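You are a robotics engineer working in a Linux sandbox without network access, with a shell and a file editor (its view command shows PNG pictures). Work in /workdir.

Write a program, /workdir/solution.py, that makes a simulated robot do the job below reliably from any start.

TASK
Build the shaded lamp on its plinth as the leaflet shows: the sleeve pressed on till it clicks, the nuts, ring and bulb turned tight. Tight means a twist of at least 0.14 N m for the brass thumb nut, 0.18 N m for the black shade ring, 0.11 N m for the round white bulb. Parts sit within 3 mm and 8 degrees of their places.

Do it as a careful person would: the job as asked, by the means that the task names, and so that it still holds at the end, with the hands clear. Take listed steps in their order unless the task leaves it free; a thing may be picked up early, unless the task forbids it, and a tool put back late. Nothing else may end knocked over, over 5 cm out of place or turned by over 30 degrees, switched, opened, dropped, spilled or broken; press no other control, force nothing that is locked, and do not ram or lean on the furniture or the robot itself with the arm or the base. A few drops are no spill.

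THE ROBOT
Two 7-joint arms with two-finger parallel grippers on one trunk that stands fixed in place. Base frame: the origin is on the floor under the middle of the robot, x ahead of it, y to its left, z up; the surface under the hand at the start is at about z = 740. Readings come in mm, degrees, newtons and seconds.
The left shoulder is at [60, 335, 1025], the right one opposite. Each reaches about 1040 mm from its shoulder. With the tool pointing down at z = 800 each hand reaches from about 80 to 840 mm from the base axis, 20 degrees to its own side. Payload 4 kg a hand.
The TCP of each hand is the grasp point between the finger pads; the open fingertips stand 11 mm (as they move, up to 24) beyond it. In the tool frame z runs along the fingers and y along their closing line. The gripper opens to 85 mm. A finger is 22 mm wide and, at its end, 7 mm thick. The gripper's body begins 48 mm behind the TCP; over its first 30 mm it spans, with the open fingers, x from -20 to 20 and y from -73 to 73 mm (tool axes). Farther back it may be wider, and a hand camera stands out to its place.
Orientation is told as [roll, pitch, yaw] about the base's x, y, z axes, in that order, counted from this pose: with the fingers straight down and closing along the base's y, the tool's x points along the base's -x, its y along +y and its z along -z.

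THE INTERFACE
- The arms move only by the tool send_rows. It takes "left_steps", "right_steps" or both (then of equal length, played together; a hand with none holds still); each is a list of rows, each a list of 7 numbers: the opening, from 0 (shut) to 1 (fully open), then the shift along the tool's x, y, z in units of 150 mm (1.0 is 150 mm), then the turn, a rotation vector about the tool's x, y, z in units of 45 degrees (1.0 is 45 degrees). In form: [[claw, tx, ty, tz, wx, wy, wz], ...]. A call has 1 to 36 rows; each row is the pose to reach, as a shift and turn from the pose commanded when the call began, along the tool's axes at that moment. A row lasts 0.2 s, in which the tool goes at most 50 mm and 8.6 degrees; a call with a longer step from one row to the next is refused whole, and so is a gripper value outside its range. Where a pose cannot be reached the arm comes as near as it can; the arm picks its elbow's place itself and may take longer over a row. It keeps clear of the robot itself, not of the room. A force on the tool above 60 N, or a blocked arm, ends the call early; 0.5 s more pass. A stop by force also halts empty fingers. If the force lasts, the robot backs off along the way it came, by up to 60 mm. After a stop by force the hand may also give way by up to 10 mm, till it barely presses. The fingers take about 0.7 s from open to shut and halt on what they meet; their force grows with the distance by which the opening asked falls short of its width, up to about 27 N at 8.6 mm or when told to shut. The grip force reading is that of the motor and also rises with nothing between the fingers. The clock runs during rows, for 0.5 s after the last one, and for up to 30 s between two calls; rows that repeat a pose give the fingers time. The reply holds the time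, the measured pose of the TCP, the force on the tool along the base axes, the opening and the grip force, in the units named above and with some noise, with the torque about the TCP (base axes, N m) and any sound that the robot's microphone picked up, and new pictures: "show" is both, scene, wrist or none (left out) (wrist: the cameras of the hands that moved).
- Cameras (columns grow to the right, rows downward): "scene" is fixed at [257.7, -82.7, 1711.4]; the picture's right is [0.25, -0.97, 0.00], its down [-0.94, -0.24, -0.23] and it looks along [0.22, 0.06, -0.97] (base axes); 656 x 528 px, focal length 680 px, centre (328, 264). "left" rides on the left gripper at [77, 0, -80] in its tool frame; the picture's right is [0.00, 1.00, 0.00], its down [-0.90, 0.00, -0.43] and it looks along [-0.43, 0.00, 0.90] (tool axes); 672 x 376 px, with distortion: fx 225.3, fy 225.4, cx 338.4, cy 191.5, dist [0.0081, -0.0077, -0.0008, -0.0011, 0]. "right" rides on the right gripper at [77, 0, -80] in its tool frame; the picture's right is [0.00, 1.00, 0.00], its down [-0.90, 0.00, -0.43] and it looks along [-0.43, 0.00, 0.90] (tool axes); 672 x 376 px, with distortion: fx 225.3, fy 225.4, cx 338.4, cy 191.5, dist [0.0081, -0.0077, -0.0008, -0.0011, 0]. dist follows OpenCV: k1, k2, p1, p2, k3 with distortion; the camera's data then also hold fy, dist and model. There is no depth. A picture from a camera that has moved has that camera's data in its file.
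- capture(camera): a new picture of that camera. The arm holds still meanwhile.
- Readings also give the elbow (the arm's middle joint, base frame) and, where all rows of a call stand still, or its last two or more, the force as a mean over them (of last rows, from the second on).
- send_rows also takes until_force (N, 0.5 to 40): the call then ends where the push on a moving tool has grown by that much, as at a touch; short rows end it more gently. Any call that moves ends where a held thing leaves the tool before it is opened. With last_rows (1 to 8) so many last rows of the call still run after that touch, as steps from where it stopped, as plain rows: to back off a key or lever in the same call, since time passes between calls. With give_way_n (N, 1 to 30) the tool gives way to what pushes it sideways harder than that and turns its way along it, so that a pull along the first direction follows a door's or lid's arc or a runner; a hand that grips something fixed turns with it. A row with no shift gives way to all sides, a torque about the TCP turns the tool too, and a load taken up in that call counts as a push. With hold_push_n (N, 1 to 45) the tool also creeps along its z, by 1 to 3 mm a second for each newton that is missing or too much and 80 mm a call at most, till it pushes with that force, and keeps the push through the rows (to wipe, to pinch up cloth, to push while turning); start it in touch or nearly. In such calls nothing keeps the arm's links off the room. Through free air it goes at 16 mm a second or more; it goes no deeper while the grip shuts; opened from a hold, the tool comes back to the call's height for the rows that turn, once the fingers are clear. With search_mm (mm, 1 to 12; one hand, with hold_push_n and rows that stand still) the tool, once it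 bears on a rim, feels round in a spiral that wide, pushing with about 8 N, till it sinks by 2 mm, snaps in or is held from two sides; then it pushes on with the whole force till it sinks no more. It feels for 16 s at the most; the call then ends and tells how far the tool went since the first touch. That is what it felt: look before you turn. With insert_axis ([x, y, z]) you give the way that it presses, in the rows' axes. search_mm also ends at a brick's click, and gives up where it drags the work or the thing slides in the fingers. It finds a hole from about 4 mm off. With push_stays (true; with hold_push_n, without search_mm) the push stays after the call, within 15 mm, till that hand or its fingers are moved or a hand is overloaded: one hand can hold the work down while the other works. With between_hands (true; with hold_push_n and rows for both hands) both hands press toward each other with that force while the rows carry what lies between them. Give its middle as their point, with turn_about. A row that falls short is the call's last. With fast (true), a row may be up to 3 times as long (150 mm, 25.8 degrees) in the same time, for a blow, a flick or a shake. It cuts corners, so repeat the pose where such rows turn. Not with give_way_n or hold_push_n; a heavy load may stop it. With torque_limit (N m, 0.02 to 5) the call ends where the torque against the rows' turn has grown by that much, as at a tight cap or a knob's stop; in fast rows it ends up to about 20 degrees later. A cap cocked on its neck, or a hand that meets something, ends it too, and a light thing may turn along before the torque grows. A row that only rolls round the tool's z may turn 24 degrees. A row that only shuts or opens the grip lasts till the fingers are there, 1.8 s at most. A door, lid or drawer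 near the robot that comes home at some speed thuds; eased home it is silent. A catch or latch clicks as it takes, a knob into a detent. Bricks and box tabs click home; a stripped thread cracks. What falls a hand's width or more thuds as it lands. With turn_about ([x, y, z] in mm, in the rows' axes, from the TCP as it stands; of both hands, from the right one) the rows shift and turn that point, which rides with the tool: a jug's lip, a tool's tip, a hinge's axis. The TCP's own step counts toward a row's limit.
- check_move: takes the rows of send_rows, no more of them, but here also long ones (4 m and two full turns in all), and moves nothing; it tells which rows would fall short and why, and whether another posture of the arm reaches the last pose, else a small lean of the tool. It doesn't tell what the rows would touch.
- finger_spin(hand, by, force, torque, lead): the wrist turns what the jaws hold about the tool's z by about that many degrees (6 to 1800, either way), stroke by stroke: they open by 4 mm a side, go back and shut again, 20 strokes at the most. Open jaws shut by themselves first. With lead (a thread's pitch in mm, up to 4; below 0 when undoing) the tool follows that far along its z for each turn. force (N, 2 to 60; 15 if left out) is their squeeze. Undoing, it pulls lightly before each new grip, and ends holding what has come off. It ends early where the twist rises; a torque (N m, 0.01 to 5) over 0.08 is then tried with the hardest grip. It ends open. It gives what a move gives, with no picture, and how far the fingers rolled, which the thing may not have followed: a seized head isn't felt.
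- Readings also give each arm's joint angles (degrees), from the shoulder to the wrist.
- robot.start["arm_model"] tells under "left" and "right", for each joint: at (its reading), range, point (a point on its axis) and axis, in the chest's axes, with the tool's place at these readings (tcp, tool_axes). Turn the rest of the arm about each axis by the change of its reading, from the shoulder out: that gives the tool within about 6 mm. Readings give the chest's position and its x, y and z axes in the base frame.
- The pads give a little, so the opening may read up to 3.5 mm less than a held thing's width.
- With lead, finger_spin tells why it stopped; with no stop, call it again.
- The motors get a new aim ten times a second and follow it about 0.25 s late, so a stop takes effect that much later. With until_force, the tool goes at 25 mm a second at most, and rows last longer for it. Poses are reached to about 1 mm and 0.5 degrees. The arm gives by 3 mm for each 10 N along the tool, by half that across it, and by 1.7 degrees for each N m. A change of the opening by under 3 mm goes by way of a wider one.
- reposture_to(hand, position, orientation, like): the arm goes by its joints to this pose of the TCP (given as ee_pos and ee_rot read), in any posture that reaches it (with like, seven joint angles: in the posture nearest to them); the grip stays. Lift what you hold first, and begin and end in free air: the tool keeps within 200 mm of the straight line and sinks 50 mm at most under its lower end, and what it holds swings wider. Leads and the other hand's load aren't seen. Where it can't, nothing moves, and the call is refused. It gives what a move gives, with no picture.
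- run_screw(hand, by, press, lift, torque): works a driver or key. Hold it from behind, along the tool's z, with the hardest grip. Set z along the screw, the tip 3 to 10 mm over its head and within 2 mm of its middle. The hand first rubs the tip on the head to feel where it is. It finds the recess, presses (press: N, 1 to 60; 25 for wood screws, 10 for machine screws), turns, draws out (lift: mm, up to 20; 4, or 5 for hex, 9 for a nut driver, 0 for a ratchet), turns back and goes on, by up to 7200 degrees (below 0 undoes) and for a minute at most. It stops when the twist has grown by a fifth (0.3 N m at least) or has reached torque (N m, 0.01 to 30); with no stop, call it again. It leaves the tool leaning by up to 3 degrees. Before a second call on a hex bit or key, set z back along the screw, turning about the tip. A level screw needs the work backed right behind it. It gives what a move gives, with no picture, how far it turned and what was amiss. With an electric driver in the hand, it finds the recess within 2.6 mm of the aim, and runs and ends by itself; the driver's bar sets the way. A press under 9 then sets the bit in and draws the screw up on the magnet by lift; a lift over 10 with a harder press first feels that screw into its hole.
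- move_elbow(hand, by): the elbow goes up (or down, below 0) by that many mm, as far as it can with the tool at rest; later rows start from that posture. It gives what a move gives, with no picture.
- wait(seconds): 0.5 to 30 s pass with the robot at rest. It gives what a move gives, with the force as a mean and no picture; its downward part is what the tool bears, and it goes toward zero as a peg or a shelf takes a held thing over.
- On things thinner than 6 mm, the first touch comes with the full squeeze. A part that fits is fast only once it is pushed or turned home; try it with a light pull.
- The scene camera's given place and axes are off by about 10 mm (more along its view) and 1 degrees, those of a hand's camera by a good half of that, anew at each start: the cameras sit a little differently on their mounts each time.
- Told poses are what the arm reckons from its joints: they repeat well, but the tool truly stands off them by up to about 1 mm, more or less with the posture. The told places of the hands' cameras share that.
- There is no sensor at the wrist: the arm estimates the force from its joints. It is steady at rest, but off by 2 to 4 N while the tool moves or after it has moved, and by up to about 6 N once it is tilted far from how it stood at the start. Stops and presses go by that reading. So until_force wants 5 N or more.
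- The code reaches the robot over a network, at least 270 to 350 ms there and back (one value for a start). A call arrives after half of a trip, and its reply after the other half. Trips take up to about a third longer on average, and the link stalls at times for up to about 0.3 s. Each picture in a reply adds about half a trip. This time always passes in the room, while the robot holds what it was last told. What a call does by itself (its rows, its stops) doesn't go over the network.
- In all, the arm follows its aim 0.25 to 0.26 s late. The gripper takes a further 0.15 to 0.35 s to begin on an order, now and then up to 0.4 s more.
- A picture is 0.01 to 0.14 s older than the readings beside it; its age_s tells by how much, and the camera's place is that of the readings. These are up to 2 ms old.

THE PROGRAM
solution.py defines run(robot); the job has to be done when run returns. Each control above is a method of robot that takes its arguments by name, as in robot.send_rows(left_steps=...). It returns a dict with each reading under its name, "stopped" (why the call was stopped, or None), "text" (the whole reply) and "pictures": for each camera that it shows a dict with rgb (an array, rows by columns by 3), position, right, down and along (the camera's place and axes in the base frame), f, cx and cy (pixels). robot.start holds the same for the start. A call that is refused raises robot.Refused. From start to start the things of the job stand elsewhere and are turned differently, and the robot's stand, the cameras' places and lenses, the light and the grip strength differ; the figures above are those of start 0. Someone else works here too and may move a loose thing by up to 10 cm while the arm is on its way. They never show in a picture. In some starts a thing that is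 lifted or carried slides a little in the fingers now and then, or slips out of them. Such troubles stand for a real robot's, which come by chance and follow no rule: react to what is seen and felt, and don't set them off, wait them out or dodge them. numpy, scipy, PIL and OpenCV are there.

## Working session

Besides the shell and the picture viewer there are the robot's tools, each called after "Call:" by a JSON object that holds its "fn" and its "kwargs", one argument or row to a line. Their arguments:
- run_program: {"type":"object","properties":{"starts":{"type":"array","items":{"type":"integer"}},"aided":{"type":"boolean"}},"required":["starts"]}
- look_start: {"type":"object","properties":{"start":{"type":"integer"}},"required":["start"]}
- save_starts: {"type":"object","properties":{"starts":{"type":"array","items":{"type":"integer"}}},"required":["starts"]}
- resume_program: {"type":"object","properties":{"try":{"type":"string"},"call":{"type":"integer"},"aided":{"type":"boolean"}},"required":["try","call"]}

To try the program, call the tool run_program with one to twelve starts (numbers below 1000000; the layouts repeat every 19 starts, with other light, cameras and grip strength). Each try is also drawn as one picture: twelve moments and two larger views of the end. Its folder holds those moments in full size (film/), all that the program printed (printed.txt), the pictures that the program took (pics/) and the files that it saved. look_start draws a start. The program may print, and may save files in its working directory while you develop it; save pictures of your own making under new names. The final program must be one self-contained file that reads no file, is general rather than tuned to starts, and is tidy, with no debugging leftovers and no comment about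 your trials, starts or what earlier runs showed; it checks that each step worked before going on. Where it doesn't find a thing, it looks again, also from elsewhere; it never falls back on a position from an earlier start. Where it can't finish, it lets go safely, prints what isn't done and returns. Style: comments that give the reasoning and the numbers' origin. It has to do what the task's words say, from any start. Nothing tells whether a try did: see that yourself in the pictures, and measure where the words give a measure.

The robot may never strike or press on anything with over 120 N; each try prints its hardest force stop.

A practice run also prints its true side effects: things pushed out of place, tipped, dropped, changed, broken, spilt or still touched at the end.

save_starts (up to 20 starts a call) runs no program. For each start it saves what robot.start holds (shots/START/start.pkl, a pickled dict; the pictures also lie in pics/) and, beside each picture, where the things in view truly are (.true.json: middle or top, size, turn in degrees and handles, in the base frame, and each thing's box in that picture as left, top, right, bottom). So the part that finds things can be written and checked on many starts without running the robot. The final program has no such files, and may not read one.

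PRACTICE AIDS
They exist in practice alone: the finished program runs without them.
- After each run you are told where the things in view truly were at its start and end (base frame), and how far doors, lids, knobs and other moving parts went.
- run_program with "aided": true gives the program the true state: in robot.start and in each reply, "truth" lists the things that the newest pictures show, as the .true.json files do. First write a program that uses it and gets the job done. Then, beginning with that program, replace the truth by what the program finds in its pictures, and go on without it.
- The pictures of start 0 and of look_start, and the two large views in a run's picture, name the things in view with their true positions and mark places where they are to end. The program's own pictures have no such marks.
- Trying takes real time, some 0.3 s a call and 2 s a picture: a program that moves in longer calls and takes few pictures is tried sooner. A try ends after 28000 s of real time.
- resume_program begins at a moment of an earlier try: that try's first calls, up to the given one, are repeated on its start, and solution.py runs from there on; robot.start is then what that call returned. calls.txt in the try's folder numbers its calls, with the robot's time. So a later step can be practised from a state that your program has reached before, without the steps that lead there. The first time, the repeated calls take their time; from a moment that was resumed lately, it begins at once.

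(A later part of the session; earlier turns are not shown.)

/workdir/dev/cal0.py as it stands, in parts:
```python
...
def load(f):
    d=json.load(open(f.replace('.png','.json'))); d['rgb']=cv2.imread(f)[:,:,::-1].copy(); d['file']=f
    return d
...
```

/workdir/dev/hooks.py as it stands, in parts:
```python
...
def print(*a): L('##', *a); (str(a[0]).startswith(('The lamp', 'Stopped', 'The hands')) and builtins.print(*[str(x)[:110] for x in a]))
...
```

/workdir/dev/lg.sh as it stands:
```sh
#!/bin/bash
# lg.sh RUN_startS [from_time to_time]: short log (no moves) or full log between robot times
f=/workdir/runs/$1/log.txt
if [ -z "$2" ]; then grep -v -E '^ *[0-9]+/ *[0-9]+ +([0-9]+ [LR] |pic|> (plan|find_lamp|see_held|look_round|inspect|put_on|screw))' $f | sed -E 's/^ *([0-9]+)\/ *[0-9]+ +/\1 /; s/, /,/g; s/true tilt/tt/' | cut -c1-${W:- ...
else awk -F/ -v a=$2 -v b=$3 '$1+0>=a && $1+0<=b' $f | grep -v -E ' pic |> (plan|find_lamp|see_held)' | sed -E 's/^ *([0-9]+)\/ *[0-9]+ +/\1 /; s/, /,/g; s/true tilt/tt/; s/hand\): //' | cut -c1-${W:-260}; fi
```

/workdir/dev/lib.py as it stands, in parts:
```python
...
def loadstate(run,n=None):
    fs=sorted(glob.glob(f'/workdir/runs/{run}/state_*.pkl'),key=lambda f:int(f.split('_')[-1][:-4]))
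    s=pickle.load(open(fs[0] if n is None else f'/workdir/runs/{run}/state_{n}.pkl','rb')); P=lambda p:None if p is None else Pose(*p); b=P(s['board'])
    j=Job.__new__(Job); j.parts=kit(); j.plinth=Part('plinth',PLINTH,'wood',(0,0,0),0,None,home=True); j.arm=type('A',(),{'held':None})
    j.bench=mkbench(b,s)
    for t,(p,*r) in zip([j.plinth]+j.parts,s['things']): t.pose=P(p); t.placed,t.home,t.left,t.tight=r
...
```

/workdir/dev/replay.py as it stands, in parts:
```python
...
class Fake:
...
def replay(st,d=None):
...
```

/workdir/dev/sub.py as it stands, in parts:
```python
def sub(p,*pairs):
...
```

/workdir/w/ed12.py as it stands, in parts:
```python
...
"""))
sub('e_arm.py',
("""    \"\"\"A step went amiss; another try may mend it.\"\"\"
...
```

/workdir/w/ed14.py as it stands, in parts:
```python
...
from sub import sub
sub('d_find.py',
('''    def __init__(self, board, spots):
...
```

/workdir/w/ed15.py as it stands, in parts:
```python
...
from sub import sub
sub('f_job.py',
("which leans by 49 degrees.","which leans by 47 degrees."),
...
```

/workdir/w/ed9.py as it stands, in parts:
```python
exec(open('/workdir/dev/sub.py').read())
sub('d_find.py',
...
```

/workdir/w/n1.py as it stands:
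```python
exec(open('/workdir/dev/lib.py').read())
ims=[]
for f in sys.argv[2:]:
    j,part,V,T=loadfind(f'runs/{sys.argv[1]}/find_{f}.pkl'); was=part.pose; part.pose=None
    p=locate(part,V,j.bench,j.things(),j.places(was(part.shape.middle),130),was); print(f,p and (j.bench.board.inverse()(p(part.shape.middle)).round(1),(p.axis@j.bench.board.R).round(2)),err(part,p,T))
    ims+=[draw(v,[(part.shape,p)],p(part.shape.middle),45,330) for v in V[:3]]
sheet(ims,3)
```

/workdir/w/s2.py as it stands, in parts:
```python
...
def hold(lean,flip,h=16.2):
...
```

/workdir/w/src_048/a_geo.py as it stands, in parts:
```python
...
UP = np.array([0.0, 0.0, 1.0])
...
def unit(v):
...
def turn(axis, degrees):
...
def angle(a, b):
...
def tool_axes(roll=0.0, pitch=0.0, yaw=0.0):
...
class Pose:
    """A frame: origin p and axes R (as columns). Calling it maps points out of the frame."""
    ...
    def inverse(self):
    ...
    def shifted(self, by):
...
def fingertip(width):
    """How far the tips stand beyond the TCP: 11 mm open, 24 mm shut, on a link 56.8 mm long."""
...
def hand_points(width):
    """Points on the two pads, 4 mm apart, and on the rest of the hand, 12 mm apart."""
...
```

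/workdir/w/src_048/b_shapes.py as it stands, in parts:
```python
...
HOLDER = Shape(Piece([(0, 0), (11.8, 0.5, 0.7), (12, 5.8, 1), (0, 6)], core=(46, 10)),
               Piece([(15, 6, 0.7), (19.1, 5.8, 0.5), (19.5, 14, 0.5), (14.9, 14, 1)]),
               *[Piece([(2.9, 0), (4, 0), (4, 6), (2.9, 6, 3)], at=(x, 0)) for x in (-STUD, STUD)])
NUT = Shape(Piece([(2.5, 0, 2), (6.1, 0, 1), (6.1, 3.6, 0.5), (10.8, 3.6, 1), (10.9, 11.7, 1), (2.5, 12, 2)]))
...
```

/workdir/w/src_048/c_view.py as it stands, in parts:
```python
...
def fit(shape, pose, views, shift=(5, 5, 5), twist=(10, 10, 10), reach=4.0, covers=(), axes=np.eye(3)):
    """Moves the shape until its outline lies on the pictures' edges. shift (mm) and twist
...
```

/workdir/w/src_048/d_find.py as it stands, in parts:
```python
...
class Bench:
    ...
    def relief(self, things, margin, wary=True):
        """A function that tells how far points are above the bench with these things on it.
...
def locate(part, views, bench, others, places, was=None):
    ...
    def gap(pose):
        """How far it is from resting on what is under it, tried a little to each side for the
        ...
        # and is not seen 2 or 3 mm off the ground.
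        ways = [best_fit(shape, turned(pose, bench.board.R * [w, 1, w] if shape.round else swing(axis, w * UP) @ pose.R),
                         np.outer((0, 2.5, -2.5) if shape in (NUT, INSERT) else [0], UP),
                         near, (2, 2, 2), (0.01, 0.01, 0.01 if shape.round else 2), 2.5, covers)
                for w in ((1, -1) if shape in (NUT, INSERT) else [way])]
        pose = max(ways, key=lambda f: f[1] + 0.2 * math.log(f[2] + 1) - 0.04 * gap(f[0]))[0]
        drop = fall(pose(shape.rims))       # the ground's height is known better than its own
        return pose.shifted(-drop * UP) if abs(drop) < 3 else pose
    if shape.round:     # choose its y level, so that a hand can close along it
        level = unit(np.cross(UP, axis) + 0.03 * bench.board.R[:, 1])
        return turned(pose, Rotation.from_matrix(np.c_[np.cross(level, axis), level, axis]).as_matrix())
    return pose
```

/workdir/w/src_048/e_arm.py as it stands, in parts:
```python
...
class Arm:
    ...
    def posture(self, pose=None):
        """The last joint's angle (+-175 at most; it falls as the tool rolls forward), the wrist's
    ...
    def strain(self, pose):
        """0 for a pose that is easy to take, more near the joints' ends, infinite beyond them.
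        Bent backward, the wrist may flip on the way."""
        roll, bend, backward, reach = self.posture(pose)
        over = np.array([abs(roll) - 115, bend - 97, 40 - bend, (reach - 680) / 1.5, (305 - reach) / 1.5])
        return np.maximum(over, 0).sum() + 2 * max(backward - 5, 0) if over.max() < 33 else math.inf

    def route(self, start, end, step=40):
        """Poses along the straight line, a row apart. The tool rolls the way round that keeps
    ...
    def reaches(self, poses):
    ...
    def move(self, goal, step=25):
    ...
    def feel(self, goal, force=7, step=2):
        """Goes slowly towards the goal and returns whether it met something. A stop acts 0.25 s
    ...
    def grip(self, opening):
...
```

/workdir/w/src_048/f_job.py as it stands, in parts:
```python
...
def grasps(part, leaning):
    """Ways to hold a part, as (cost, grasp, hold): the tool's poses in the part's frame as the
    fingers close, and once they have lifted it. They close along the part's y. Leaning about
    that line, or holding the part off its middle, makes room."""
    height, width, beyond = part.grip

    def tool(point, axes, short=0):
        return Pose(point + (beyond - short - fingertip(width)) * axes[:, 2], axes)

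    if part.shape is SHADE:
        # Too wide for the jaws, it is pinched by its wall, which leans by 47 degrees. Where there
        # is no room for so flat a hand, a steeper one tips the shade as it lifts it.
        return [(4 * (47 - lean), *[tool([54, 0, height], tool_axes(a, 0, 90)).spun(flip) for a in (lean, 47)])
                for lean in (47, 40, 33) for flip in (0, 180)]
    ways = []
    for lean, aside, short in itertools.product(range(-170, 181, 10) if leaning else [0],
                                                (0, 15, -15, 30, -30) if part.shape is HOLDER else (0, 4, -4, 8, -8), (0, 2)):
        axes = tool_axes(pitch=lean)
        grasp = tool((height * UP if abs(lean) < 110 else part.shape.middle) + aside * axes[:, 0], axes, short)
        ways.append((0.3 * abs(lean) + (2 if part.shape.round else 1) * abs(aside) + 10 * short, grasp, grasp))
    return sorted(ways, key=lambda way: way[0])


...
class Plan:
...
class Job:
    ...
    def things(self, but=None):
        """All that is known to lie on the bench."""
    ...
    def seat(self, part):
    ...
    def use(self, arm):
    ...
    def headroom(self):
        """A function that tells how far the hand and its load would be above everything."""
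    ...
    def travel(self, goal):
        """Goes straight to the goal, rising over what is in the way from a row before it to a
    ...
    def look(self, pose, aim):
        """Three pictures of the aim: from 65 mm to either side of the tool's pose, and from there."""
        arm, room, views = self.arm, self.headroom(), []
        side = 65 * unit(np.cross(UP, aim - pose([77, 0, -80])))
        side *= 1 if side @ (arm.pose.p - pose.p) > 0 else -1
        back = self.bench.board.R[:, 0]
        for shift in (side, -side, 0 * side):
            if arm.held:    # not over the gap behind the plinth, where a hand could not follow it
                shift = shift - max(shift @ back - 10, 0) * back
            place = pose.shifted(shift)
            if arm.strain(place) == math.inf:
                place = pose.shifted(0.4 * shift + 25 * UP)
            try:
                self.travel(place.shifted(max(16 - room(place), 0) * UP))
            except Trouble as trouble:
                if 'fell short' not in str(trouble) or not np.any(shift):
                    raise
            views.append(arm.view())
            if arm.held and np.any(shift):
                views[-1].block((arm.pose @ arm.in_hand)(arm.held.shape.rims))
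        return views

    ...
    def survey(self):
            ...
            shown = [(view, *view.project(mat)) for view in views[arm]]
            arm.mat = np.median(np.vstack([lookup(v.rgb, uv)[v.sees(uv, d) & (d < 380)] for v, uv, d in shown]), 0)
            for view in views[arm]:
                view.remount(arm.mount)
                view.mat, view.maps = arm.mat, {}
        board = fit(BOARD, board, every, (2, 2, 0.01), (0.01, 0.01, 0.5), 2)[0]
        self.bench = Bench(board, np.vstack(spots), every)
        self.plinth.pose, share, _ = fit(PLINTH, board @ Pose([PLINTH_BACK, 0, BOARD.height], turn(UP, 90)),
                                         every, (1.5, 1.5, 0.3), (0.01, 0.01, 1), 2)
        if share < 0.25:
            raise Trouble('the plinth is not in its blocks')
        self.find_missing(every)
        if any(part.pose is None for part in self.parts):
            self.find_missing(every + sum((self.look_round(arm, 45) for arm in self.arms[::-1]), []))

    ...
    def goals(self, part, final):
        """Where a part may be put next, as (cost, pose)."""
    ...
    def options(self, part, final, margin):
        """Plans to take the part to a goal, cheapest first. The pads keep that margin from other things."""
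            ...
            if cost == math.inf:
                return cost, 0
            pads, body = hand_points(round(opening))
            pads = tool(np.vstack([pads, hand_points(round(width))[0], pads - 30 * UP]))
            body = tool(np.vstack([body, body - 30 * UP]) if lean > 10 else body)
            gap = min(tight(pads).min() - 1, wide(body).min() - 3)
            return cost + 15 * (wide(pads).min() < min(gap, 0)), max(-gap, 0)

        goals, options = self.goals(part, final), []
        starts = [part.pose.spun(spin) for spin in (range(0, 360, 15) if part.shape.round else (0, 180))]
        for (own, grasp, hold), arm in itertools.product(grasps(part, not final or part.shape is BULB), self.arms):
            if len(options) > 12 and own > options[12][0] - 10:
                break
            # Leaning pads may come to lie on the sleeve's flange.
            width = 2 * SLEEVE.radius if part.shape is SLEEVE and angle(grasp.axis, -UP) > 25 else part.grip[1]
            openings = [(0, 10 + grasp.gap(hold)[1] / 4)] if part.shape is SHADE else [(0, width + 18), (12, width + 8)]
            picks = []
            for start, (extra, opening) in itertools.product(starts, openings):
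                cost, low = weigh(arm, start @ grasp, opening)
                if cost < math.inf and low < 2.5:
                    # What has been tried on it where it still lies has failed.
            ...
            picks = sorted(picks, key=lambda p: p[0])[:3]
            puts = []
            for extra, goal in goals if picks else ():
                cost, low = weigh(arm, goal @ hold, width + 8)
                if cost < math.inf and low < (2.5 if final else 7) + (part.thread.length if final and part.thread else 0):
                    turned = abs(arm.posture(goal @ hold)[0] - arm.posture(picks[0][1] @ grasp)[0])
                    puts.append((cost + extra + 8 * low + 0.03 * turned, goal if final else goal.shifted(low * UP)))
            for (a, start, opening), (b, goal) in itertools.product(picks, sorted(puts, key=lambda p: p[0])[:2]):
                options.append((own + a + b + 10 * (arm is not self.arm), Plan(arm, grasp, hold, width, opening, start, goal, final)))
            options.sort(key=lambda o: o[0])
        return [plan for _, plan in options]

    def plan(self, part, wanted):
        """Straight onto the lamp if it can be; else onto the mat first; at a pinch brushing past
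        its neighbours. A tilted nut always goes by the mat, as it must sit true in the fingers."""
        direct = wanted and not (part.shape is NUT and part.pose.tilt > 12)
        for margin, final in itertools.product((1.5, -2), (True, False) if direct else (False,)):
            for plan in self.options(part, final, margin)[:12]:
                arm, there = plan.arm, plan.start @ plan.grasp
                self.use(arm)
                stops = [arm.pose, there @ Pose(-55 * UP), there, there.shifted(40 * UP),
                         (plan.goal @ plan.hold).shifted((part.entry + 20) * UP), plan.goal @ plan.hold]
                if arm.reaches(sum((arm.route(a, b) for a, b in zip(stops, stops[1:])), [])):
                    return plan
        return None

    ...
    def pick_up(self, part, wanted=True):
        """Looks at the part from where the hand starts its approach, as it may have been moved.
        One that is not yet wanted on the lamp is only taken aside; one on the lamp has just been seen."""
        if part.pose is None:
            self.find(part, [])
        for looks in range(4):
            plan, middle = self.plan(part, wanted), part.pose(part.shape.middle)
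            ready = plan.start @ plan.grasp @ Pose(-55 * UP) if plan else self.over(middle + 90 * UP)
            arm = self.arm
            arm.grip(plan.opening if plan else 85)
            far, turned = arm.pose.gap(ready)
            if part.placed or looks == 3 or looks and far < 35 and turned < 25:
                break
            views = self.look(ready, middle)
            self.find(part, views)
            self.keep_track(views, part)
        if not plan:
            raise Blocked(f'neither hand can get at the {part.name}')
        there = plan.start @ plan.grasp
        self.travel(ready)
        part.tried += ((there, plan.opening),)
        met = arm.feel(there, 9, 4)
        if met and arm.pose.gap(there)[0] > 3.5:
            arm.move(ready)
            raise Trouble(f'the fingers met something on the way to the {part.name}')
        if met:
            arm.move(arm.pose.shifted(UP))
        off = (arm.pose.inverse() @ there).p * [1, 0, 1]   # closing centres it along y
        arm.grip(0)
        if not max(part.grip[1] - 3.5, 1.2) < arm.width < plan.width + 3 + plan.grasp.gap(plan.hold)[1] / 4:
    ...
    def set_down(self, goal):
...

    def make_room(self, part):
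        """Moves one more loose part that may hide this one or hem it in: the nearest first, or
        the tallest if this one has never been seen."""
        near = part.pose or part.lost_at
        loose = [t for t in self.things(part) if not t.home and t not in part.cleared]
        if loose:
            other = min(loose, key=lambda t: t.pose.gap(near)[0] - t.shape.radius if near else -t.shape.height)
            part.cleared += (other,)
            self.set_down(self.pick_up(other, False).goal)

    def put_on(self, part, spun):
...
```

```bash
cd /workdir && cat dev/sub.py; cat dev/x_force.py; cat dev/x_drop.py; cat w/l3.py; cat dev/t10.py; grep -n -i "search" runs/00[45]_*/printed.txt | head -10
```

```text
def sub(p,*pairs):
    p='/workdir/dev/src/'+p if '/' not in p else p
    s=open(p).read()
    for a,b in pairs:
        assert s.count(a)==1,(p,a,s.count(a))
        s=s.replace(a,b)
    open(p,'w').write(s)

# ---- forced events, chosen by the start's thousands
_ST = int(re.findall(r'\d+', os.getcwd())[-1]); _SC = _ST // 1000 % 10; _RNG = np.random.default_rng(_ST); _DONE = set(); _ARMED = [0]
TRIES = 6
_mount2, _screw2, _inspect2, _put2, _send2 = Job.mount, Job.screw, Job.inspect, Job.put_on, Arm.send
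def mount(self, part):
    first = id(part) not in _DONE; _DONE.add(id(part))
    if part.shape is NUT and (_SC == 1 or part is self.parts[2]):
        raise Skip
    if _SC == 1 and part.shape is RING and first:
        part.pose = part.pose @ Pose(RING.height * UP, turn([0, 1, 0], 180))
        for _ in range(4):
            self.set_down(self.pick_up(part, False).goal)
            if part.pose.tilt < 20: break
        L('FLIPPED')
    if _SC in (2, 3) and part.shape is NUT and first:
        plan = self.pick_up(part); t = self.parts[4 if _SC == 2 else int(_RNG.choice([5, 6]))]; arm = self.arm
        while not plan.final: self.set_down(plan.goal); plan = self.pick_up(part)
        at = t.pose(t.shape.height * UP) + 6 * UP + (_SC == 3) * _RNG.normal(size=3) * [6, 6, 0]
        self.travel(Pose(at, plan.goal.R) @ arm.in_hand.inverse()); arm.grip(35); arm.link.reading[arm.side + '_grip_width'] = 0
        L('DROP into', t.name); raise Trouble('forced')
    if _SC in (2, 3) and part.shape is INSERT or _SC == 1 and part.shape is BULB: raise Done
    _mount2(self, part)
class Skip(Exception): pass
class Done(Exception): pass
def mount3(self, part):
    try: mount(self, part)
    except Skip: part.cleared = (); _SKIP.append(part); self.parts_ = self.parts
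_SKIP = []
_build = Job.build
def build(self):
    try: _build(self)
    except Done: self.parts[-1].home = True; L('DONE')
Job.mount, Job.build = mount3, build
def screw(self, part, seen):
    if _SC == 1 or _SC == 4 and part.shape is RING: _screw2(self, part, seen)
    else: part.tight = True
def inspect(self, part):
    r = _inspect2(self, part); return 0 if r is not None and part.tight and part.shape is not RING else r
Job.screw, Job.inspect = screw, inspect
_DROPS = {}
def put_on(self, part, spun):
    if _SC == 4 and id(part) not in _DROPS: _DROPS[id(part)] = 1; _ARMED[0] = int(_RNG.choice([2, 2, 3, 4]))
    return _put2(self, part, spun)
Job.put_on = put_on
def send(self, rows, *a, **o):
    if _ARMED[0] and self.held:
        _ARMED[0] -= 1
        if not _ARMED[0]:
            k = int(_RNG.integers(0, len(rows))); rows = [list(r) for r in rows[:k + 2]]
            for r in rows[k:]: r[0] = (self.width + 10) / 85
            rows += [rows[-1]] * 3
            L('DROP', self.held.name, k, len(rows)); _send2(self, rows, '.')
            self.opening = self.width; self.link.reading[self.side + '_grip_width'] = 0
            raise Trouble('the held thing left the tool (forced)')
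    return _send2(self, rows, *a, **o)
Arm.send = send
_recover = Job.recover
def recover(self):
    home = [p for p in _SKIP if not p.home]
    parts = self.parts; self.parts = [p for p in parts if p not in home]
    try:
        arm, part = self.arm, self.arm.held
        if part and arm.width < 1:
            self.parts = [p for p in parts if p not in home]
        _recover(self)
    finally: self.parts = parts
Job.recover = recover

# ---- stress test: forced drops, little screwing, dumps for offline work
_ST = int(re.findall(r'\d+', os.getcwd())[-1]) if re.findall(r'\d+', os.getcwd()) else 0
_RNG = np.random.default_rng(); _DROPS = {}; _ARMED = [False]; DROPS = 2
_put = Job.put_on
def put_on(self, part, spun):
    _ARMED[0] = _DROPS.get(id(part), 0) < (1 if part.shape in (HOLDER, SHADE, RING, NUT) else DROPS)
    if _ARMED[0]: _DROPS[id(part)] = _DROPS.get(id(part), 0) + 1
    return _put(self, part, spun)
Job.put_on = put_on
_send2 = Arm.send
def send(self, rows, *a, **o):
    if _ARMED[0] and self.held:
        _ARMED[0] = False; k = int(_RNG.integers(min(len(rows) - 1, max(2, len(rows) // 3)), len(rows)))
        rows = [list(r) for r in rows[:k + 3]]
        for r in rows[k:]: r[0] = (self.width + 10) / 85
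        L('DROP', self.held.name, k, len(rows)); _send2(self, rows, '.')
        if not self.held.shape is BULB: self.opening = self.width; self.grip(0)
        else: self.link.reading[self.side + '_grip_width'] = 0; self.opening = 0
        raise Trouble('the held thing left the tool (forced)')
    return _send2(self, rows, *a, **o)
Arm.send = send
_screw, _inspect = Job.screw, Job.inspect
def ladder(self, part):
    self.reach_round(part, 0); arm = self.arm; arm.move(Pose([*self.find_axis(part), arm.aim.p[2]], arm.aim.R))
    for limit in (0.14, 0.2, 0.26, 0.32, 0.4):
        arm.grip(29)
        if arm.wound > 60: arm.roll((-130 - arm.wound) / 0.9)
        arm.squeeze(20.4, 19); L('LADDER', limit, arm.grip_force, [round(arm.roll(45, 0, 4, torque_limit=limit)) for _ in range(2)])
    arm.grip(29); arm.roll(-arm.wound)
    for t in (0.2, 0.3):
        r = arm.link('finger_spin', hand=arm.side, by=90, force=15, torque=t, lead=0.01); L('LADDER spin', t, r['stopped']); arm.aim = arm.pose; arm.opening = arm.width
    self.draw_off(part)
def screw(self, part, seen):
    if part is self.parts[1]:
        _screw(self, part, seen)
        if part.tight and _RNG.random() < 0.5: ladder(self, part)
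    else: part.tight = True
def inspect(self, part):
    r = _inspect(self, part); return 0 if r is not None and part.tight and part is not self.parts[1] else r
Job.screw, Job.inspect = screw, inspect
__name__='x'
exec(open('/workdir/dev/t6.py').read())
run='047_start206'; j,part,V,T=loadfind(f'runs/{run}/find_230.pkl'); s=pickle.load(open(f'runs/{run}/state_222.pkl','rb'))
j.bench=mkbench(j.bench.board,s,views(run,1,44,85)); was=part.pose; part.pose=None
p=locate(part,V,j.bench,j.things(),j.places(was(part.shape.middle),130),was); print(p and (p.p,p.tilt),err(part,p,T))
lo,hi=picat(run,543,652)[0],picat(run,543,652)[-1]
W=views(run,lo,hi,85); q=locate(part,W[:7],j.bench,j.things(),j.places()); print(q and (q.p,q.tilt))
job=Job(Fake(f'/workdir/runs/{run}')); job.bench,job.parts,job.plinth=j.bench,j.parts,j.plinth
for a in job.arms: a.link.reading[a.side+'_ee_pos']=a.rest.p; a.link.reading[a.side+'_ee_rot']=[0,0,70*a.out]
for d in ([0,0,0],[30,0,0],[0,15,0],[0,-8,0],[-30,-8,0]):
  part.pose=p.shifted(d)
  for final in (True,False):
    o=job.options(part,final,1.5); print(d,final,len(o),o and desc(o[0]),o and (o[0].start@o[0].grasp).R[:,[0,2]].T.round(2).tolist())
# t10.py k n: random drops, offline plan sequences
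exec(open('/workdir/dev/t6.py').read().split("if __name__")[0])
import collections
rng=np.random.default_rng(int(sys.argv[1])); cnt=collections.Counter(); t0=time.time()
CASES=[(1,180),(1,90),(1,0),(3,180),(3,90),(3,0),(4,96),(4,0),(6,0),(7,79),(7,79),(0,0),(5,0)]
for it in range(int(sys.argv[2])):
    st=114+rng.integers(19); job=loadjob(st); i,tilt=CASES[it%len(CASES)]; part=job.parts[i]
    for p in job.parts[:i]: p.pose=job.seat(p); p.home=True
    rel=job.bench.relief(job.things(part),0,False); a=part.pose.p.copy(); b=job.plinth.pose.p
    for _ in range(500):
        c=a+(b-a)*rng.uniform(.2,1)+rng.normal(size=3)*[30,30,0]; R=turn(UP,rng.uniform(0,360))@turn([0,1,0],tilt)
        c[2]=752-((part.shape.rims-part.shape.middle)@R[2]).min(); pose=Pose(c-R@part.shape.middle,R)
        if rel(pose(part.shape.skin)).min()>-.6 and abs(rel(np.r_[c[:2],752]))<.5: break
    else: continue
    part.pose=pose; s=''; loc=job.bench.board.inverse()(c).round()[:2]
    for k in range(5):
        for margin,final in itertools.product((1.5,-2),(False,) if part.shape is NUT and part.pose.tilt>12 else (True,False)):
            o=job.options(part,final,margin)
            if o: break
        if not o: s+=' NONE'; break
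        p=o[0]; job.arm=p.arm; s+=' '+desc(p)+('!' if margin<0 else '')+';'
        if p.final: break
        g=p.goal; t=0 if g.tilt<20 else 180 if g.tilt>150 else 90
        R=job.bench.board.R if t==0 else swing(g.axis,-UP if t==180 else unit(g.axis*[1,1,0]))@g.R; c=g(part.shape.middle); c[2]=752-((part.shape.rims-part.shape.middle)@R[2]).min(); part.pose=Pose(c-R@part.shape.middle,R)
    okk=bool(o) and p.final; cnt[part.name,tilt,k+1 if okk else 'FAIL']+=1
    if not okk or k>{0:0,180:2}.get(tilt,1) or '!' in s: print(st%19,part.name,tilt,loc,s,flush=True)
print(sorted(cnt.items(),key=str),'%.0fs'%(time.time()-t0))
runs/004_start14/printed.txt:23:search t66 [573.4, 6.4, 805.3] [-0.4, 0.1, 85.1] F [-1.6, -0.7, 8.0] Tz -0.09 w 20.9 ff 19.4 j7 58.3  ['the left tool went since the first touch: [-1.3, 1.1, -6.2]']
runs/004_start14/printed.txt:39:search t216 [575.6, -86.7, 811.7] [0.5, 0.0, 89.7] F [-1.5, 1.0, 1.3] Tz -0.04 w 20.5 ff 19.4 j7 45.2 stopped in row 4 (left hand): it sank and bears again, or is held from two sides; the commanded pose is now the measured one ['the left tool went since the first touch: [1.0, -1.0, -0.5]', 'stopped in row 4 (left hand): it sank and bears again, or is held from two sides; the commanded pose is now the measured one']
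```

```bash
cd /workdir
cat > w/ed16.py <<'E'
exec(open('/workdir/dev/sub.py').read())
sub('e_arm.py',
('''        Bent backward, the wrist may flip on the way."""
        roll, bend, backward, reach = self.posture(pose)
        over = np.array([abs(roll) - 115, bend - 97, 40 - bend, (reach - 680) / 1.5, (305 - reach) / 1.5])
''','''        Bent backward, the wrist may flip on the way; behind x = 30 it meets the trunk."""
        roll, bend, backward, reach = self.posture(pose)
        over = np.array([abs(roll) - 115, bend - 97, 40 - bend, (reach - 680) / 1.5, (305 - reach) / 1.5,
                         (105 - pose(-self.HAND * UP)[0]) / 1.5])
'''))
sub('d_find.py',
('''    if shape.round:     # choose its y level, so that a hand can close along it
''','''    if 0.5 < gap(pose) and 0 < fall(pose(shape.rims)) < 4:      # it can't be floating
        pose = fit(shape, pose.shifted(-fall(pose(shape.rims)) * UP), near, (3, 3, 0.1), (5, 5, 5), 2.5, covers)[0]
        axis = pose.axis * np.sign(pose.axis @ axis)
    if shape.round:     # choose its y level, so that a hand can close along it
'''))
sub('f_job.py',
('''    ways = []
    for lean, aside, short in itertools.product(range(-170, 181, 10) if leaning else [0],
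                                                (0, 15, -15, 30, -30) if part.shape is HOLDER else (0, 4, -4, 8, -8), (0, 2)):
''','''    ways = []
    for lean, aside, short in itertools.product(range(-170, 181, 10) if leaning else [0],
                                                (0, 15, -15, 30, -30) if part.shape is HOLDER else (0, 4, -4, 8, -8),
                                                (0, 2, 4.5) if leaning and part.shape is NUT else (0, 2)):
'''),
('''        arm, room, views = self.arm, self.headroom(), []
        side = 65 * unit(np.cross(UP, aim - pose([77, 0, -80])))
''','''        arm, room, views, sight = self.arm, self.headroom(), [], aim - pose([77, 0, -80])
        side = 65 * unit(np.cross(UP, sight if math.hypot(*sight[:2]) > 60 else pose.R[:, 0]))
'''),
("every, (1.5, 1.5, 0.3), (0.01, 0.01, 1), 2)","every, (1.5, 1.5, 0.01), (0.01, 0.01, 1), 2)"),
('''        goals, options = self.goals(part, final), []
''','''        goals, options = self.goals(part, final), {}
'''),
('''            if len(options) > 12 and own > options[12][0] - 10:
''','''            if sum(cost < own + 10 for cost, _ in options.values()) > 12:
'''),
('''                options.append((own + a + b + 10 * (arm is not self.arm), Plan(arm, grasp, hold, width, opening, start, goal, final)))
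            options.sort(key=lambda o: o[0])
        return [plan for _, plan in options]
''','''                # Plans that turn the hand alike are all in reach or all out of it, so only the best is kept.
                cost, turns = own + a + b + 10 * (arm is not self.arm), np.r_[start.R @ grasp.R, goal.R @ hold.R]
                kind = arm, *turns.round(2).ravel()
                if cost < options.get(kind, [math.inf])[0]:
                    options[kind] = cost, Plan(arm, grasp, hold, width, opening, start, goal, final)
        return [plan for _, plan in sorted(options.values(), key=lambda o: o[0])]
'''),
("self.options(part, final, margin)[:12]","self.options(part, final, margin)[:20]"),
('''        for looks in range(4):
            plan, middle = self.plan(part, wanted), part.pose(part.shape.middle)
''','''        failed = part.tried
        for looks in range(4):
            part.tried = failed
            plan, middle = self.plan(part, wanted), part.pose(part.shape.middle)
            part.tried += ((plan.start @ plan.grasp, plan.opening),) if plan else ()
'''),
('''        self.travel(ready)
        part.tried += ((there, plan.opening),)
''','''        self.travel(ready)
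'''),
('''    def make_room(self, part):
        """Moves one more loose part that may hide this one or hem it in: the nearest first, or
        the tallest if this one has never been seen."""
        near = part.pose or part.lost_at
        loose = [t for t in self.things(part) if not t.home and t not in part.cleared]
        if loose:
            other = min(loose, key=lambda t: t.pose.gap(near)[0] - t.shape.radius if near else -t.shape.height)
            part.cleared += (other,)
            self.set_down(self.pick_up(other, False).goal)
''','''    def pushes(self, part):
        """Ways to push a part 25 mm towards the open with the shut fingers, as (cost, arm, the
        tool's first pose, its shift). They come down just behind it, as low as their stroke is clear."""
        clear, solid = (self.bench.relief(self.things(part), margin) for margin in (1.5, -1.5))
        middle, hand = part.pose(part.shape.middle), np.vstack(hand_points(0))
        skin = part.pose(part.shape.skin) - middle

        def inside(shift, wider):
            """The share of the part, taken so much wider, that would lie in other things."""
            return np.mean(solid(middle + shift + skin + wider * unit(skin * [1, 1, 0])) < -2)

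        for heading in range(0, 360, 15):
            way, across, _ = turn(UP, heading).T
            u, v, _ = self.bench.board.inverse()(middle + 25 * way)
            hemmed = sum(inside(25 * way, wider) - inside(0, wider) for wider in (7, 14))
            if hemmed > -0.05 or u < -110 or abs(v) > 250 or max(inside(k * way, 0) for k in (8, 16, 25)) > inside(0, 0) + 0.02:
                continue
            for aside, yaw in itertools.product((0, 6, -6, 12, -12), (0, 90, 180, 270)):
                start = Pose(middle + aside * across + ((skin @ way).min() - 13) * way, tool_axes(yaw=heading + yaw))
                start = start.shifted((1.5 - min(clear(start(hand) + k * way).min() for k in range(0, 31, 5))) * UP)
                catch = middle[2] + skin[abs(skin @ across - aside) < 7, 2].max(initial=-99) - start.p[2] + fingertip(0)
                if catch > 4:
                    for arm in self.arms:
                        yield 100 * hemmed + abs(aside) - min(catch, 15) + arm.strain(start), arm, start, 30 * way

    def nudge(self, part):
        """Returns whether there was a way to push it."""
        for cost, arm, start, shift in sorted(self.pushes(part), key=lambda push: push[0])[:10]:
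            self.use(arm)
            above = start.shifted((part.shape.height + 15) * UP)
            if cost < math.inf and arm.reaches(arm.route(arm.pose, above) + [start, start.shifted(shift)]):
                arm.grip(0)
                self.travel(above)
                if arm.feel(start, 9, 3):
                    arm.move(arm.pose.shifted(2 * UP))
                arm.feel(arm.aim.shifted(shift), 8)
                arm.move(arm.pose.shifted(-0.1 * shift))
                arm.move(arm.pose.shifted(above.p - start.p))
                part.pose = part.pose.shifted(0.8 * shift)
                return True
        return False

    def make_room(self, part):
        """Moves one more loose part that may hide this one or hem it in: the nearest first, or
        the tallest if this one has never been seen. If none is within a finger's room of it,
        it is what is fixed that hems it in, and the part itself is pushed away from that."""
        near = part.pose or part.lost_at
        loose = {t: t.pose.gap(near)[0] - t.shape.radius - part.shape.radius if near else -t.shape.height
                 for t in self.things(part) if not t.home and t not in part.cleared}
        if part.pose and min(loose.values(), default=99) > 25 and self.nudge(part):
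            return
        if loose:
            other = min(loose, key=loose.get)
            part.cleared += (other,)
            self.set_down(self.pick_up(other, False).goal)
'''))
E
python w/ed16.py && cat dev/t6.py && python w/n1.py 048_start212 263 280 316
```

```text
exec(open('/workdir/dev/replay.py').read())
def loadjob(st):
    job=Job(Fake(rundir(st))); s=pickle.load(open(f'/workdir/w/survey{st}.pkl','rb')); b=Pose(*s['board'])
    y=np.linspace(-100,100,40); job.bench=Bench(b,b(np.c_[s['foot'][0]+s['foot'][1]*y+50*math.tan(math.radians(36)),y,0*y+50]))
    for t,(n,p) in zip([job.plinth]+job.parts,s['things']): t.pose=None if p is None else Pose(*p)
    for a in job.arms:
        a.link.reading[a.side+'_ee_pos']=a.rest.p; a.link.reading[a.side+'_ee_rot']=[0,0,70*a.out]
    return job
def desc(p):
    return f"{p.arm.side[0]} {'F' if p.final else 'mat'} lean{angle(p.grasp.axis,-UP):.0f} pt{angle((p.start@p.grasp).axis,-UP):.0f} o{p.opening:.0f} s{p.arm.strain(p.start@p.grasp):.0f}/{p.arm.strain(p.goal@p.hold):.0f}"+('' if p.final else f' gt{p.goal.tilt:.0f}')
if __name__=='__main__':
  for st in map(int,sys.argv[1:]):
    job=loadjob(st); out=[]; t0=time.time()
    for part in job.parts:
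        if part.pose is None: out.append(part.name+' UNKNOWN')
        else:
          s=f'{part.name}({part.pose.tilt:.0f}):'
          for k in range(4):
            for final in (False,) if part.shape is NUT and part.pose.tilt>12 else (True,False):
                o=job.options(part,final,1.5)
                if o: break
            if not o: s+=' NONE'; break
            p=o[0]; job.arm=p.arm; s+=' '+desc(p)+f' n{len(o)};'
            if p.final: break
            part.pose=p.goal if p.goal.tilt>20 else Pose([*p.goal.p[:2],752],job.bench.board.R)
          if not (k==0 and o and p.final and angle(p.grasp.axis,-UP)<1 and len(o)>5): out.append(s)
        part.pose=job.seat(part); part.home=True
    print(st,st%19,'plinth',job.plinth.pose.p[:2].round(),'%.0fs'%(time.time()-t0),*['\n    '+x for x in out],flush=True)
263 (array([20. , 82.9, 20.3]), array([-0.47,  0.06,  0.88])) (np.float64(0.6388275784811024), 28.50096978088585, 31)
280 (array([11.6, 87.8, 23.1]), array([-1.  ,  0.02, -0.05])) (np.float64(1.3076971196197842), 92.62746109632798, 90)
316 (array([10.7, 81.7, 23. ]), array([-0.98,  0.15,  0.15])) (np.float64(1.9150360115346203), 81.23559284330828, 90)
```

```bash
cd /workdir && cat dev/t8.py; ls runs/04[5678]_*/find_*.pkl | wc -l; (time python dev/t6.py $(seq 114 123) > w/t6a.txt) 2>&1 | grep real & (time python dev/t6.py $(seq 124 132) > w/t6b.txt) 2>&1 | grep real; wait; cat w/t6a.txt w/t6b.txt
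```

```text
# t8.py [glob]: offline locate on find dumps
exec(open('/workdir/dev/lib.py').read())
fs=sorted(glob.glob('/workdir/runs/'+(sys.argv[1] if len(sys.argv)>1 else '032*')+'/find_*.pkl'),key=lambda f:(f.split('/')[-2],int(f.split('_')[-1][:-4])))
k,n=(int(sys.argv[2]),int(sys.argv[3])) if len(sys.argv)>2 else (0,1)
good=0; t0=time.time()
for f in fs[k::n]:
    j,p,V,T=loadfind(f); was,p.pose=p.pose,None
    if was is None: continue
    pose=locate(p,V,j.bench,j.things(),j.places(was(p.shape.middle),130),was); e=err(p,pose,T)
    t=min([t for t in T if KEY[p.name] in t['name']] or [dict(centre=[0,0,0],tilt=-1)],key=lambda t:np.linalg.norm(was(p.shape.middle)-t['centre']))
    vis=sum(bool(v.sees(*v.project(np.array(t['centre'])))) for v in V)
    if e and e[0]<4.5 and abs(e[1]-e[2])<9: good+=1
    else: print(f.split('start')[1],p.name,'true',j.bench.board.inverse()(t['centre']).round(),t['tilt'],'vis',vis,'->',e and np.round(e),flush=True)
print('good',good,len(fs[k::n]),'%.0fs'%(time.time()-t0))
325
real	0m0.792s
real	0m0.816s
```

```bash
cd /workdir && python dev/t6.py 114 2>&1 | tail -5; cat dev/replay.py
```

```text
  File "/workdir/dev/t6.py", line 4, in loadjob
    y=np.linspace(-100,100,40); job.bench=Bench(b,b(np.c_[s['foot'][0]+s['foot'][1]*y+50*math.tan(math.radians(36)),y,0*y+50]))
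                                          ~~~~~^^^^^^^^^^^^^^^^^^^^^^^^^^^^^^^^^^^^^^^^^^^^^^^^^^^^^^^^^^^^^^^^^^^^^^^^^^^^^^^^
  File "<string>", line 613, in __init__
TypeError: 'int' object is not subscriptable
exec(open('/workdir/dev/lib.py').read())
def rundir(st): return sorted(glob.glob(f'/workdir/runs/01[567]_start{st}'))[-1]
class Fake:
    Refused=KeyError
    def __init__(s,d):
        s.start={'pictures':{k:loadpic(f'{d}/pics/000_{k}.png') for k in('left','right')},'time':0}
        for k in('left','right'):
            t=View(s.start['pictures'][k]).told@CAM.inverse()
            s.start.update({k+'_ee_pos':t.p,k+'_ee_rot':Rotation.from_matrix(t.R@TOOL_DOWN).as_euler('xyz',degrees=True),k+'_grip_width':85})
def replay(st,d=None):
    d=d or rundir(st); job=Job(Fake(d))
    files={k:sorted(glob.glob(f'{d}/pics/*_{k}.png'))[1:] for k in('left','right')}
    job.allviews=[]
    def nxt(arm):
        v=mkview(files[arm.side].pop(0),arm.mount); blockhand(v); v.mat=arm.mat; v.side=arm.side; job.allviews.append(v); return v
    old=Arm.view
    for arm in job.arms:
        arm.unwind=lambda x=0:None
        arm.view=lambda picture=None,arm=arm: old(arm,picture) if picture else nxt(arm)
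    used=set()
    def look_round(arm,askew=0):
        if arm in used: return []
        used.add(arm); return [nxt(arm) for _ in range(min(NV,len(files[arm.side])))]
    job.look_round=look_round
    return job
NV=7
KEY={'plinth':'lamp plinth','holder':'porcelain','thumb nut':'thumb nut','insert':'contact insert','sleeve':'sleeve','shade':'enamel','shade ring':'shade ring','bulb':'white bulb'}
def vs(part,pose,T):
    if pose is None: return 99,'NONE'
    c=pose(part.shape.height/2*UP); t=min([t for t in T if KEY[part.name] in t['name']],key=lambda t:np.linalg.norm(c-t['centre']))
    e=c-t['centre']; dt=abs(pose.tilt-t['tilt'])
    return max(np.linalg.norm(e),dt/3),f"{part.name} err {e.round(1)} tilt {pose.tilt:.0f}/{t['tilt']}"
```

```bash
cd /workdir && python - <<'E'
import glob,pickle
d={}
for r in sorted(glob.glob('runs/04[578]_start*')):
    fs=glob.glob(r+'/state_*.pkl')
    if fs: s=pickle.load(open(fs[0],'rb')); d.setdefault(int(r.split('start')[1])%19,[]).append((r[5:],'maps' in s))
for k in sorted(d): print(k,d[k])
E
cat > dev/t6.py <<'E'
exec(open('/workdir/dev/replay.py').read())
RUNS={}
for r in sorted(glob.glob('/workdir/runs/04[578]_start*'))+sorted(glob.glob('/workdir/runs/05*_start*')):
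    if glob.glob(r+'/state_*.pkl') and int(r.split('start')[1])<1000: RUNS[int(r.split('start')[1])%19]=r.split('/')[-1]
def asjob(j,run):
    job=Job(Fake(f'/workdir/runs/{run}')); job.bench,job.parts,job.plinth=j.bench,j.parts,j.plinth
    for a in job.arms: a.link.reading[a.side+'_ee_pos']=a.rest.p; a.link.reading[a.side+'_ee_rot']=[0,0,70*a.out]
    return job
def loadjob(k): return asjob(loadstate(RUNS[k%19]),RUNS[k%19])
def desc(p):
    return f"{p.arm.side[0]} {'F' if p.final else 'mat'} lean{angle(p.grasp.axis,-UP):.0f} pt{angle((p.start@p.grasp).axis,-UP):.0f} o{p.opening:.0f} s{p.arm.strain(p.start@p.grasp):.0f}/{p.arm.strain(p.goal@p.hold):.0f}"+('' if p.final else f' gt{p.goal.tilt:.0f}')
if __name__=='__main__':
  for st in map(int,sys.argv[1:]):
    if st not in RUNS: continue
    job=loadjob(st); out=[]; t0=time.time()
    for part in job.parts:
        if part.pose is None: out.append(part.name+' UNKNOWN')
        else:
          s=f'{part.name}({part.pose.tilt:.0f}):'
          for k in range(4):
            for final in (False,) if part.shape is NUT and part.pose.tilt>12 else (True,False):
                o=job.options(part,final,1.5)
                if o: break
            if not o: s+=' NONE'; break
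            p=o[0]; job.arm=p.arm; s+=' '+desc(p)+f' n{len(o)};'
            if p.final: break
            part.pose=p.goal if p.goal.tilt>20 else Pose([*p.goal.p[:2],752],job.bench.board.R)
          if not (k==0 and o and p.final and angle(p.grasp.axis,-UP)<1 and len(o)>5): out.append(s)
        part.pose=job.seat(part); part.home=True
    print(st,'plinth',job.plinth.pose.p[:2].round(),'%.0fs'%(time.time()-t0),*['\n    '+x for x in out],flush=True)
E
(python dev/t6.py $(seq 0 9) > w/t6a.txt 2>&1 &  python dev/t6.py $(seq 10 18) > w/t6b.txt 2>&1; wait); cat w/t6a.txt w/t6b.txt
```

```text
0 [('047_start190', False)]
1 [('045_start172', False), ('048_start210', True)]
2 [('045_start173', False), ('048_start211', True)]
3 [('045_start174', False), ('048_start212', True)]
4 [('045_start175', False), ('048_start213', True)]
5 [('045_start176', False), ('047_start195', False)]
6 [('047_start196', False)]
7 [('045_start178', False), ('047_start197', False)]
8 [('045_start179', False), ('048_start217', True)]
9 [('047_start199', False), ('048_start218', True)]
10 [('045_start181', False), ('047_start200', False)]
11 [('047_start201', False)]
12 [('045_start183', False), ('048_start221', True)]
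13 [('047_start203', False), ('048_start222', True)]
14 [('047_start204', False)]
15 [('047_start205', False), ('048_start224', True)]
16 [('045_start187', False), ('047_start206', False), ('048_start206', True)]
17 [('045_start188', False), ('047_start207', False), ('048_start226', True)]
18 [('045_start189', False), ('048_start227', True)]
0 plinth [575. -40.] 2s 
    holder(0): l F lean0 pt0 o62 s0/0 n4; 
    shade(0): r F lean47 pt47 o10 s0/0 n56;
1 plinth [425. -40.] 2s 
    holder(0): l F lean0 pt0 o62 s0/0 n2; 
    shade(0): r F lean47 pt47 o10 s0/0 n40;
2 plinth [425. -90.] 2s 
    holder(14): l F lean0 pt14 o62 s0/0 n3; 
    shade(0): r F lean47 pt47 o10 s1/0 n66; 
    bulb(0): l F lean10 pt10 o62 s0/0 n36;
3 plinth [525.  60.] 2s 
    holder UNKNOWN 
    shade(0): r F lean47 pt47 o10 s0/0 n44;
4 plinth [425.  60.] 18s 
    holder(0): l F lean0 pt0 o62 s5/0 n2; 
    thumb nut(90): r mat lean60 pt30 o40 s15/0 gt15 n151; r F lean0 pt0 o40 s0/0 n17; 
    shade(0): r F lean47 pt47 o10 s0/0 n54;
5 plinth [525. -40.] 6s 
    thumb nut(94): r mat lean50 pt44 o30 s15/1 gt15 n17; r F lean0 pt0 o40 s0/0 n18; 
    shade(0): r F lean47 pt47 o10 s0/0 n32;
6 plinth [475.  60.] 2s 
    holder(0): l F lean0 pt0 o62 s0/0 n4; 
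    shade(0): r F lean47 pt47 o10 s0/0 n68;
7 plinth [524.  61.] 6s 
    thumb nut(65): l mat lean60 pt5 o40 s29/0 gt15 n20; l F lean0 pt0 o40 s0/0 n14; 
    shade(0): r F lean47 pt47 o10 s0/0 n66;
8 plinth [525. -40.] 2s 
    shade(0): l F lean47 pt47 o10 s0/0 n46;
9 plinth [575.  11.] 2s 
    shade(0): r F lean47 pt47 o10 s0/0 n42;
10 plinth [612.  60.] 12s 
    holder(0): l F lean0 pt0 o62 s0/0 n5; 
    thumb nut(59): l mat lean60 pt13 o30 s0/0 gt15 n114; r F lean0 pt0 o40 s0/0 n32; 
    shade(0): l F lean47 pt47 o10 s0/0 n58; 
    bulb(0): r F lean10 pt10 o62 s0/0 n76;
11 plinth [425. 110.] 17s 
    holder(0): l F lean0 pt0 o62 s3/0 n2; 
    thumb nut(52): l mat lean10 pt43 o40 s7/0 gt0 n148; l F lean0 pt0 o40 s6/0 n15; 
    shade(0): r F lean47 pt47 o10 s0/0 n32;
12 plinth [425.  60.] 44s 
    holder(0): l F lean0 pt0 o62 s5/0 n3; 
    thumb nut(180): r mat lean130 pt50 o40 s27/0 gt100 n152; r mat lean50 pt50 o40 s25/0 gt15 n244; r F lean0 pt0 o40 s0/0 n15; 
    shade(0): r F lean47 pt47 o10 s0/0 n42;
13 plinth [525.  60.] 12s 
    holder(0): l F lean0 pt0 o62 s0/0 n4; 
    thumb nut(53): r mat lean30 pt25 o40 s0/0 gt0 n116; r F lean0 pt0 o40 s0/0 n18; 
    shade(0): r F lean47 pt47 o10 s0/0 n46;
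14 plinth [575. -40.] 2s 
    holder(0): l F lean0 pt0 o52 s0/0 n4; 
    shade(0): l F lean40 pt40 o12 s0/0 n46;
15 plinth [425. -40.] 2s 
    holder(0): l F lean0 pt0 o62 s3/0 n4; 
    shade(0): r F lean47 pt47 o10 s0/0 n44;
16 plinth [525.  10.] 17s 
    thumb nut(40): l mat lean40 pt9 o40 s0/0 gt0 n254; l F lean0 pt0 o40 s0/0 n18; 
    shade(0): r F lean47 pt47 o10 s0/0 n62;
17 plinth [425. -40.] 23s 
    holder(0): l F lean0 pt0 o62 s0/0 n3; 
    thumb nut(41): r mat lean30 pt20 o40 s0/0 gt0 n152; r F lean0 pt0 o40 s3/0 n17; 
    thumb nut(89): r mat lean50 pt39 o40 s17/0 gt15 n148; r F lean0 pt0 o40 s3/0 n17; 
    shade(0): r F lean47 pt47 o10 s0/0 n38;
18 plinth [474. -89.] 2s 
    holder(0): l F lean0 pt0 o62 s0/0 n4; 
    shade(0): r F lean47 pt47 o10 s0/0 n52; 
    bulb(0): r F lean10 pt10 o62 s0/0 n70;
```

```bash
cd /workdir && W=170 dev/lg.sh 048_start212 | head -30; grep -l "locate .* (137, 192) NONE" runs/04[78]_*/log.txt | xargs grep -c "locate .* (137, 192) NONE"; python dev/t8.py '04[578]*' 0 2 > w/t8a.txt & python dev/t8.py '04[578]*' 1 2 > w/t8b.txt; wait; cat w/t8a.txt w/t8b.txt
```

```text
0 > survey
36 off [-0.3,1.1,-1.4]
53 locate shade (137,192) [525.0,-136.0,762.5] tilt 0 | err [-0.0,-1.0,-0.5] tt 0 19.9s
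53 locate holder (137,192) NONE 27.6s
53 locate bulb (137,192) [382.1,103.4,791.3] tilt 0 | err [0.1,0.4,0.3] tt 0 20.8s
53 locate shade ring (137,192) [378.1,18.7,758.2] tilt 0 | err [0.1,-0.3,0.2] tt 0 17.0s
53 locate sleeve (137,192) [331.9,196.6,765.9] tilt 21 | err [-0.1,-0.4,-0.1] tt 20 16.1s
53 locate insert (137,192) [400.7,164.2,761.0] tilt 0 | err [-0.3,0.2,0.0] tt 0 18.5s
53 locate thumb nut (137,192) [409.4,283.2,758.0] tilt 0 | err [-0.6,0.2,0.0] tt 0 16.2s
53 locate thumb nut (137,192) [527.6,158.7,758.0] tilt 0 | err [0.6,-0.3,0.0] tt 0 15.3s
110 off [1.0,0.3,-1.1]
130 locate holder (137,192) NONE 5.6s
130 < survey board [474.7,59.6,740.0] mounts [[-3.2,1.5,0.3,-0.1,-0.9,0.2],[1.4,-2.1,-2.8,0.9,-0.2,0.2]] plinth [525.2,59.6,752.3]
130 === mount holder at call 63
130 > pick_up holder
148 off [0.1,-1.1,-1.4]
159 locate holder (137,192) [580.5,285.1,759.0] tilt 0 | err [-0.5,0.1,0.0] tt 0 2.7s
159 < plan left final True lean 0 grasp [0.0,0.0,23.8] open 62 picktilt 0 posture [-47.3,49.3,-39.3,526.4] -> [525.2,59.6,774.3] tilt 0 posture [-36.1,53.8,-43.8,547.2]
172 locate holder (87,87) [580.4,285.3,759.0] tilt 0 | err [-0.6,0.3,0.0] tt 0 2.3s
172 < plan left final True lean 0 grasp [0.0,0.0,23.8] open 62 picktilt 0 posture [-47.1,49.2,-39.3,526.3] -> [525.2,59.6,774.3] tilt 0 posture [-36.1,53.8,-43.8,547.2]
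190 < see_held moved [-0.1,-0.0,-0.1] 0.0deg shares [0.51,0.2,0.32,0.52] [525.1,60.3,812.4] tilt 0 | err [0.1,0.3,0.4] tt 0
190 < find_lamp plinth moved [-0.5,0.5,0.0] 0.27deg share 0.59 n 580 [524.7,60.1,769.8] tilt 0 | err [-0.3,0.1,0.8] tt 0
194 off [0.6,0.3,2.8]
196 off [0.6,0.3,2.8]
204 < find_lamp plinth moved [0.1,0.2,0.0] 0.07deg share 0.61 n 922 [524.8,60.3,769.8] tilt 0 | err [-0.2,0.3,0.8] tt 0
204 < inspect left -0.5 shares [0.61,0.62,0.61] [524.8,60.3,780.8] tilt 0 | err [-1.2,0.3,-0.2] tt 0
204 ## The holder is on.
204 === mount thumb nut at call 107
204 > pick_up thumb nut
204 < plan left final True lean 0 grasp [0.0,0.0,29.0] open 40 picktilt 0 posture [-34.6,34.1,-22.3,359.5] -> [524.8,15.3,780.3] tilt 0 posture [-34.5,57.8,-47.6,572.2]
runs/048_start212/log.txt:2
runs/048_start222/log.txt:1
172/find_186.pkl thumb nut true [-52.  51.  23.] 63 vis 3 -> None
176/find_342.pkl insert true [-144.   29.    9.] 0 vis 3 -> [144. 104.   0.]
188/find_188.pkl thumb nut true [-134.   62.   10.] 90 vis 3 -> [ 2. 76. 90.]
188/find_441.pkl shade ring true [  69. -116.   19.] 180 vis 3 -> [  1.   0. 180.]
199/find_486.pkl insert true [51.  0. 49.] 0 vis 1 -> [ 60. 113.   0.]
199/find_500.pkl insert true [51.  0. 49.] 0 vis 1 -> None
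206/find_72.pkl thumb nut true [-134.  107.    8.] 40 vis 3 -> [ 5. 45. 40.]
207/find_548.pkl sleeve true [-143.  162.   25.] 19 vis 3 -> None
222/find_208.pkl thumb nut true [-134.  182.    9.] 41 vis 3 -> [ 1. 30. 41.]
good 117 126 136s
179/find_322.pkl insert true [-135.  270.   14.] 30 vis 3 -> [  4. 180.  30.]
187/find_441.pkl shade ring true [50.  0. 81.] 0 vis 3 -> None
188/find_448.pkl shade ring true [  69. -116.   19.] 180 vis 3 -> [  1.   0. 180.]
199/find_303.pkl insert true [51.  0. 49.] 0 vis 3 -> None
199/find_493.pkl insert true [51.  0. 49.] 0 vis 1 -> [62. 67.  0.]
200/find_116.pkl thumb nut true [ -13. -111.   22.] 90 vis 3 -> [  3. 104.  90.]
206/find_230.pkl thumb nut true [186. 231.   6.] 0 vis 3 -> None
207/find_42.pkl holder true [ 26. 165.  19.] 0 vis 3 -> None
211/find_331.pkl shade true [   6. -147.   23.] 0 vis 2 -> None
212/find_375.pkl thumb nut true [12. 81. 22.] 90 vis 3 -> None
212/find_448.pkl thumb nut true [12. 81. 22.] 90 vis 3 -> [  3. 101.  90.]
226/find_195.pkl thumb nut true [-134.   62.   10.] 90 vis 3 -> None
good 114 126 133s
```

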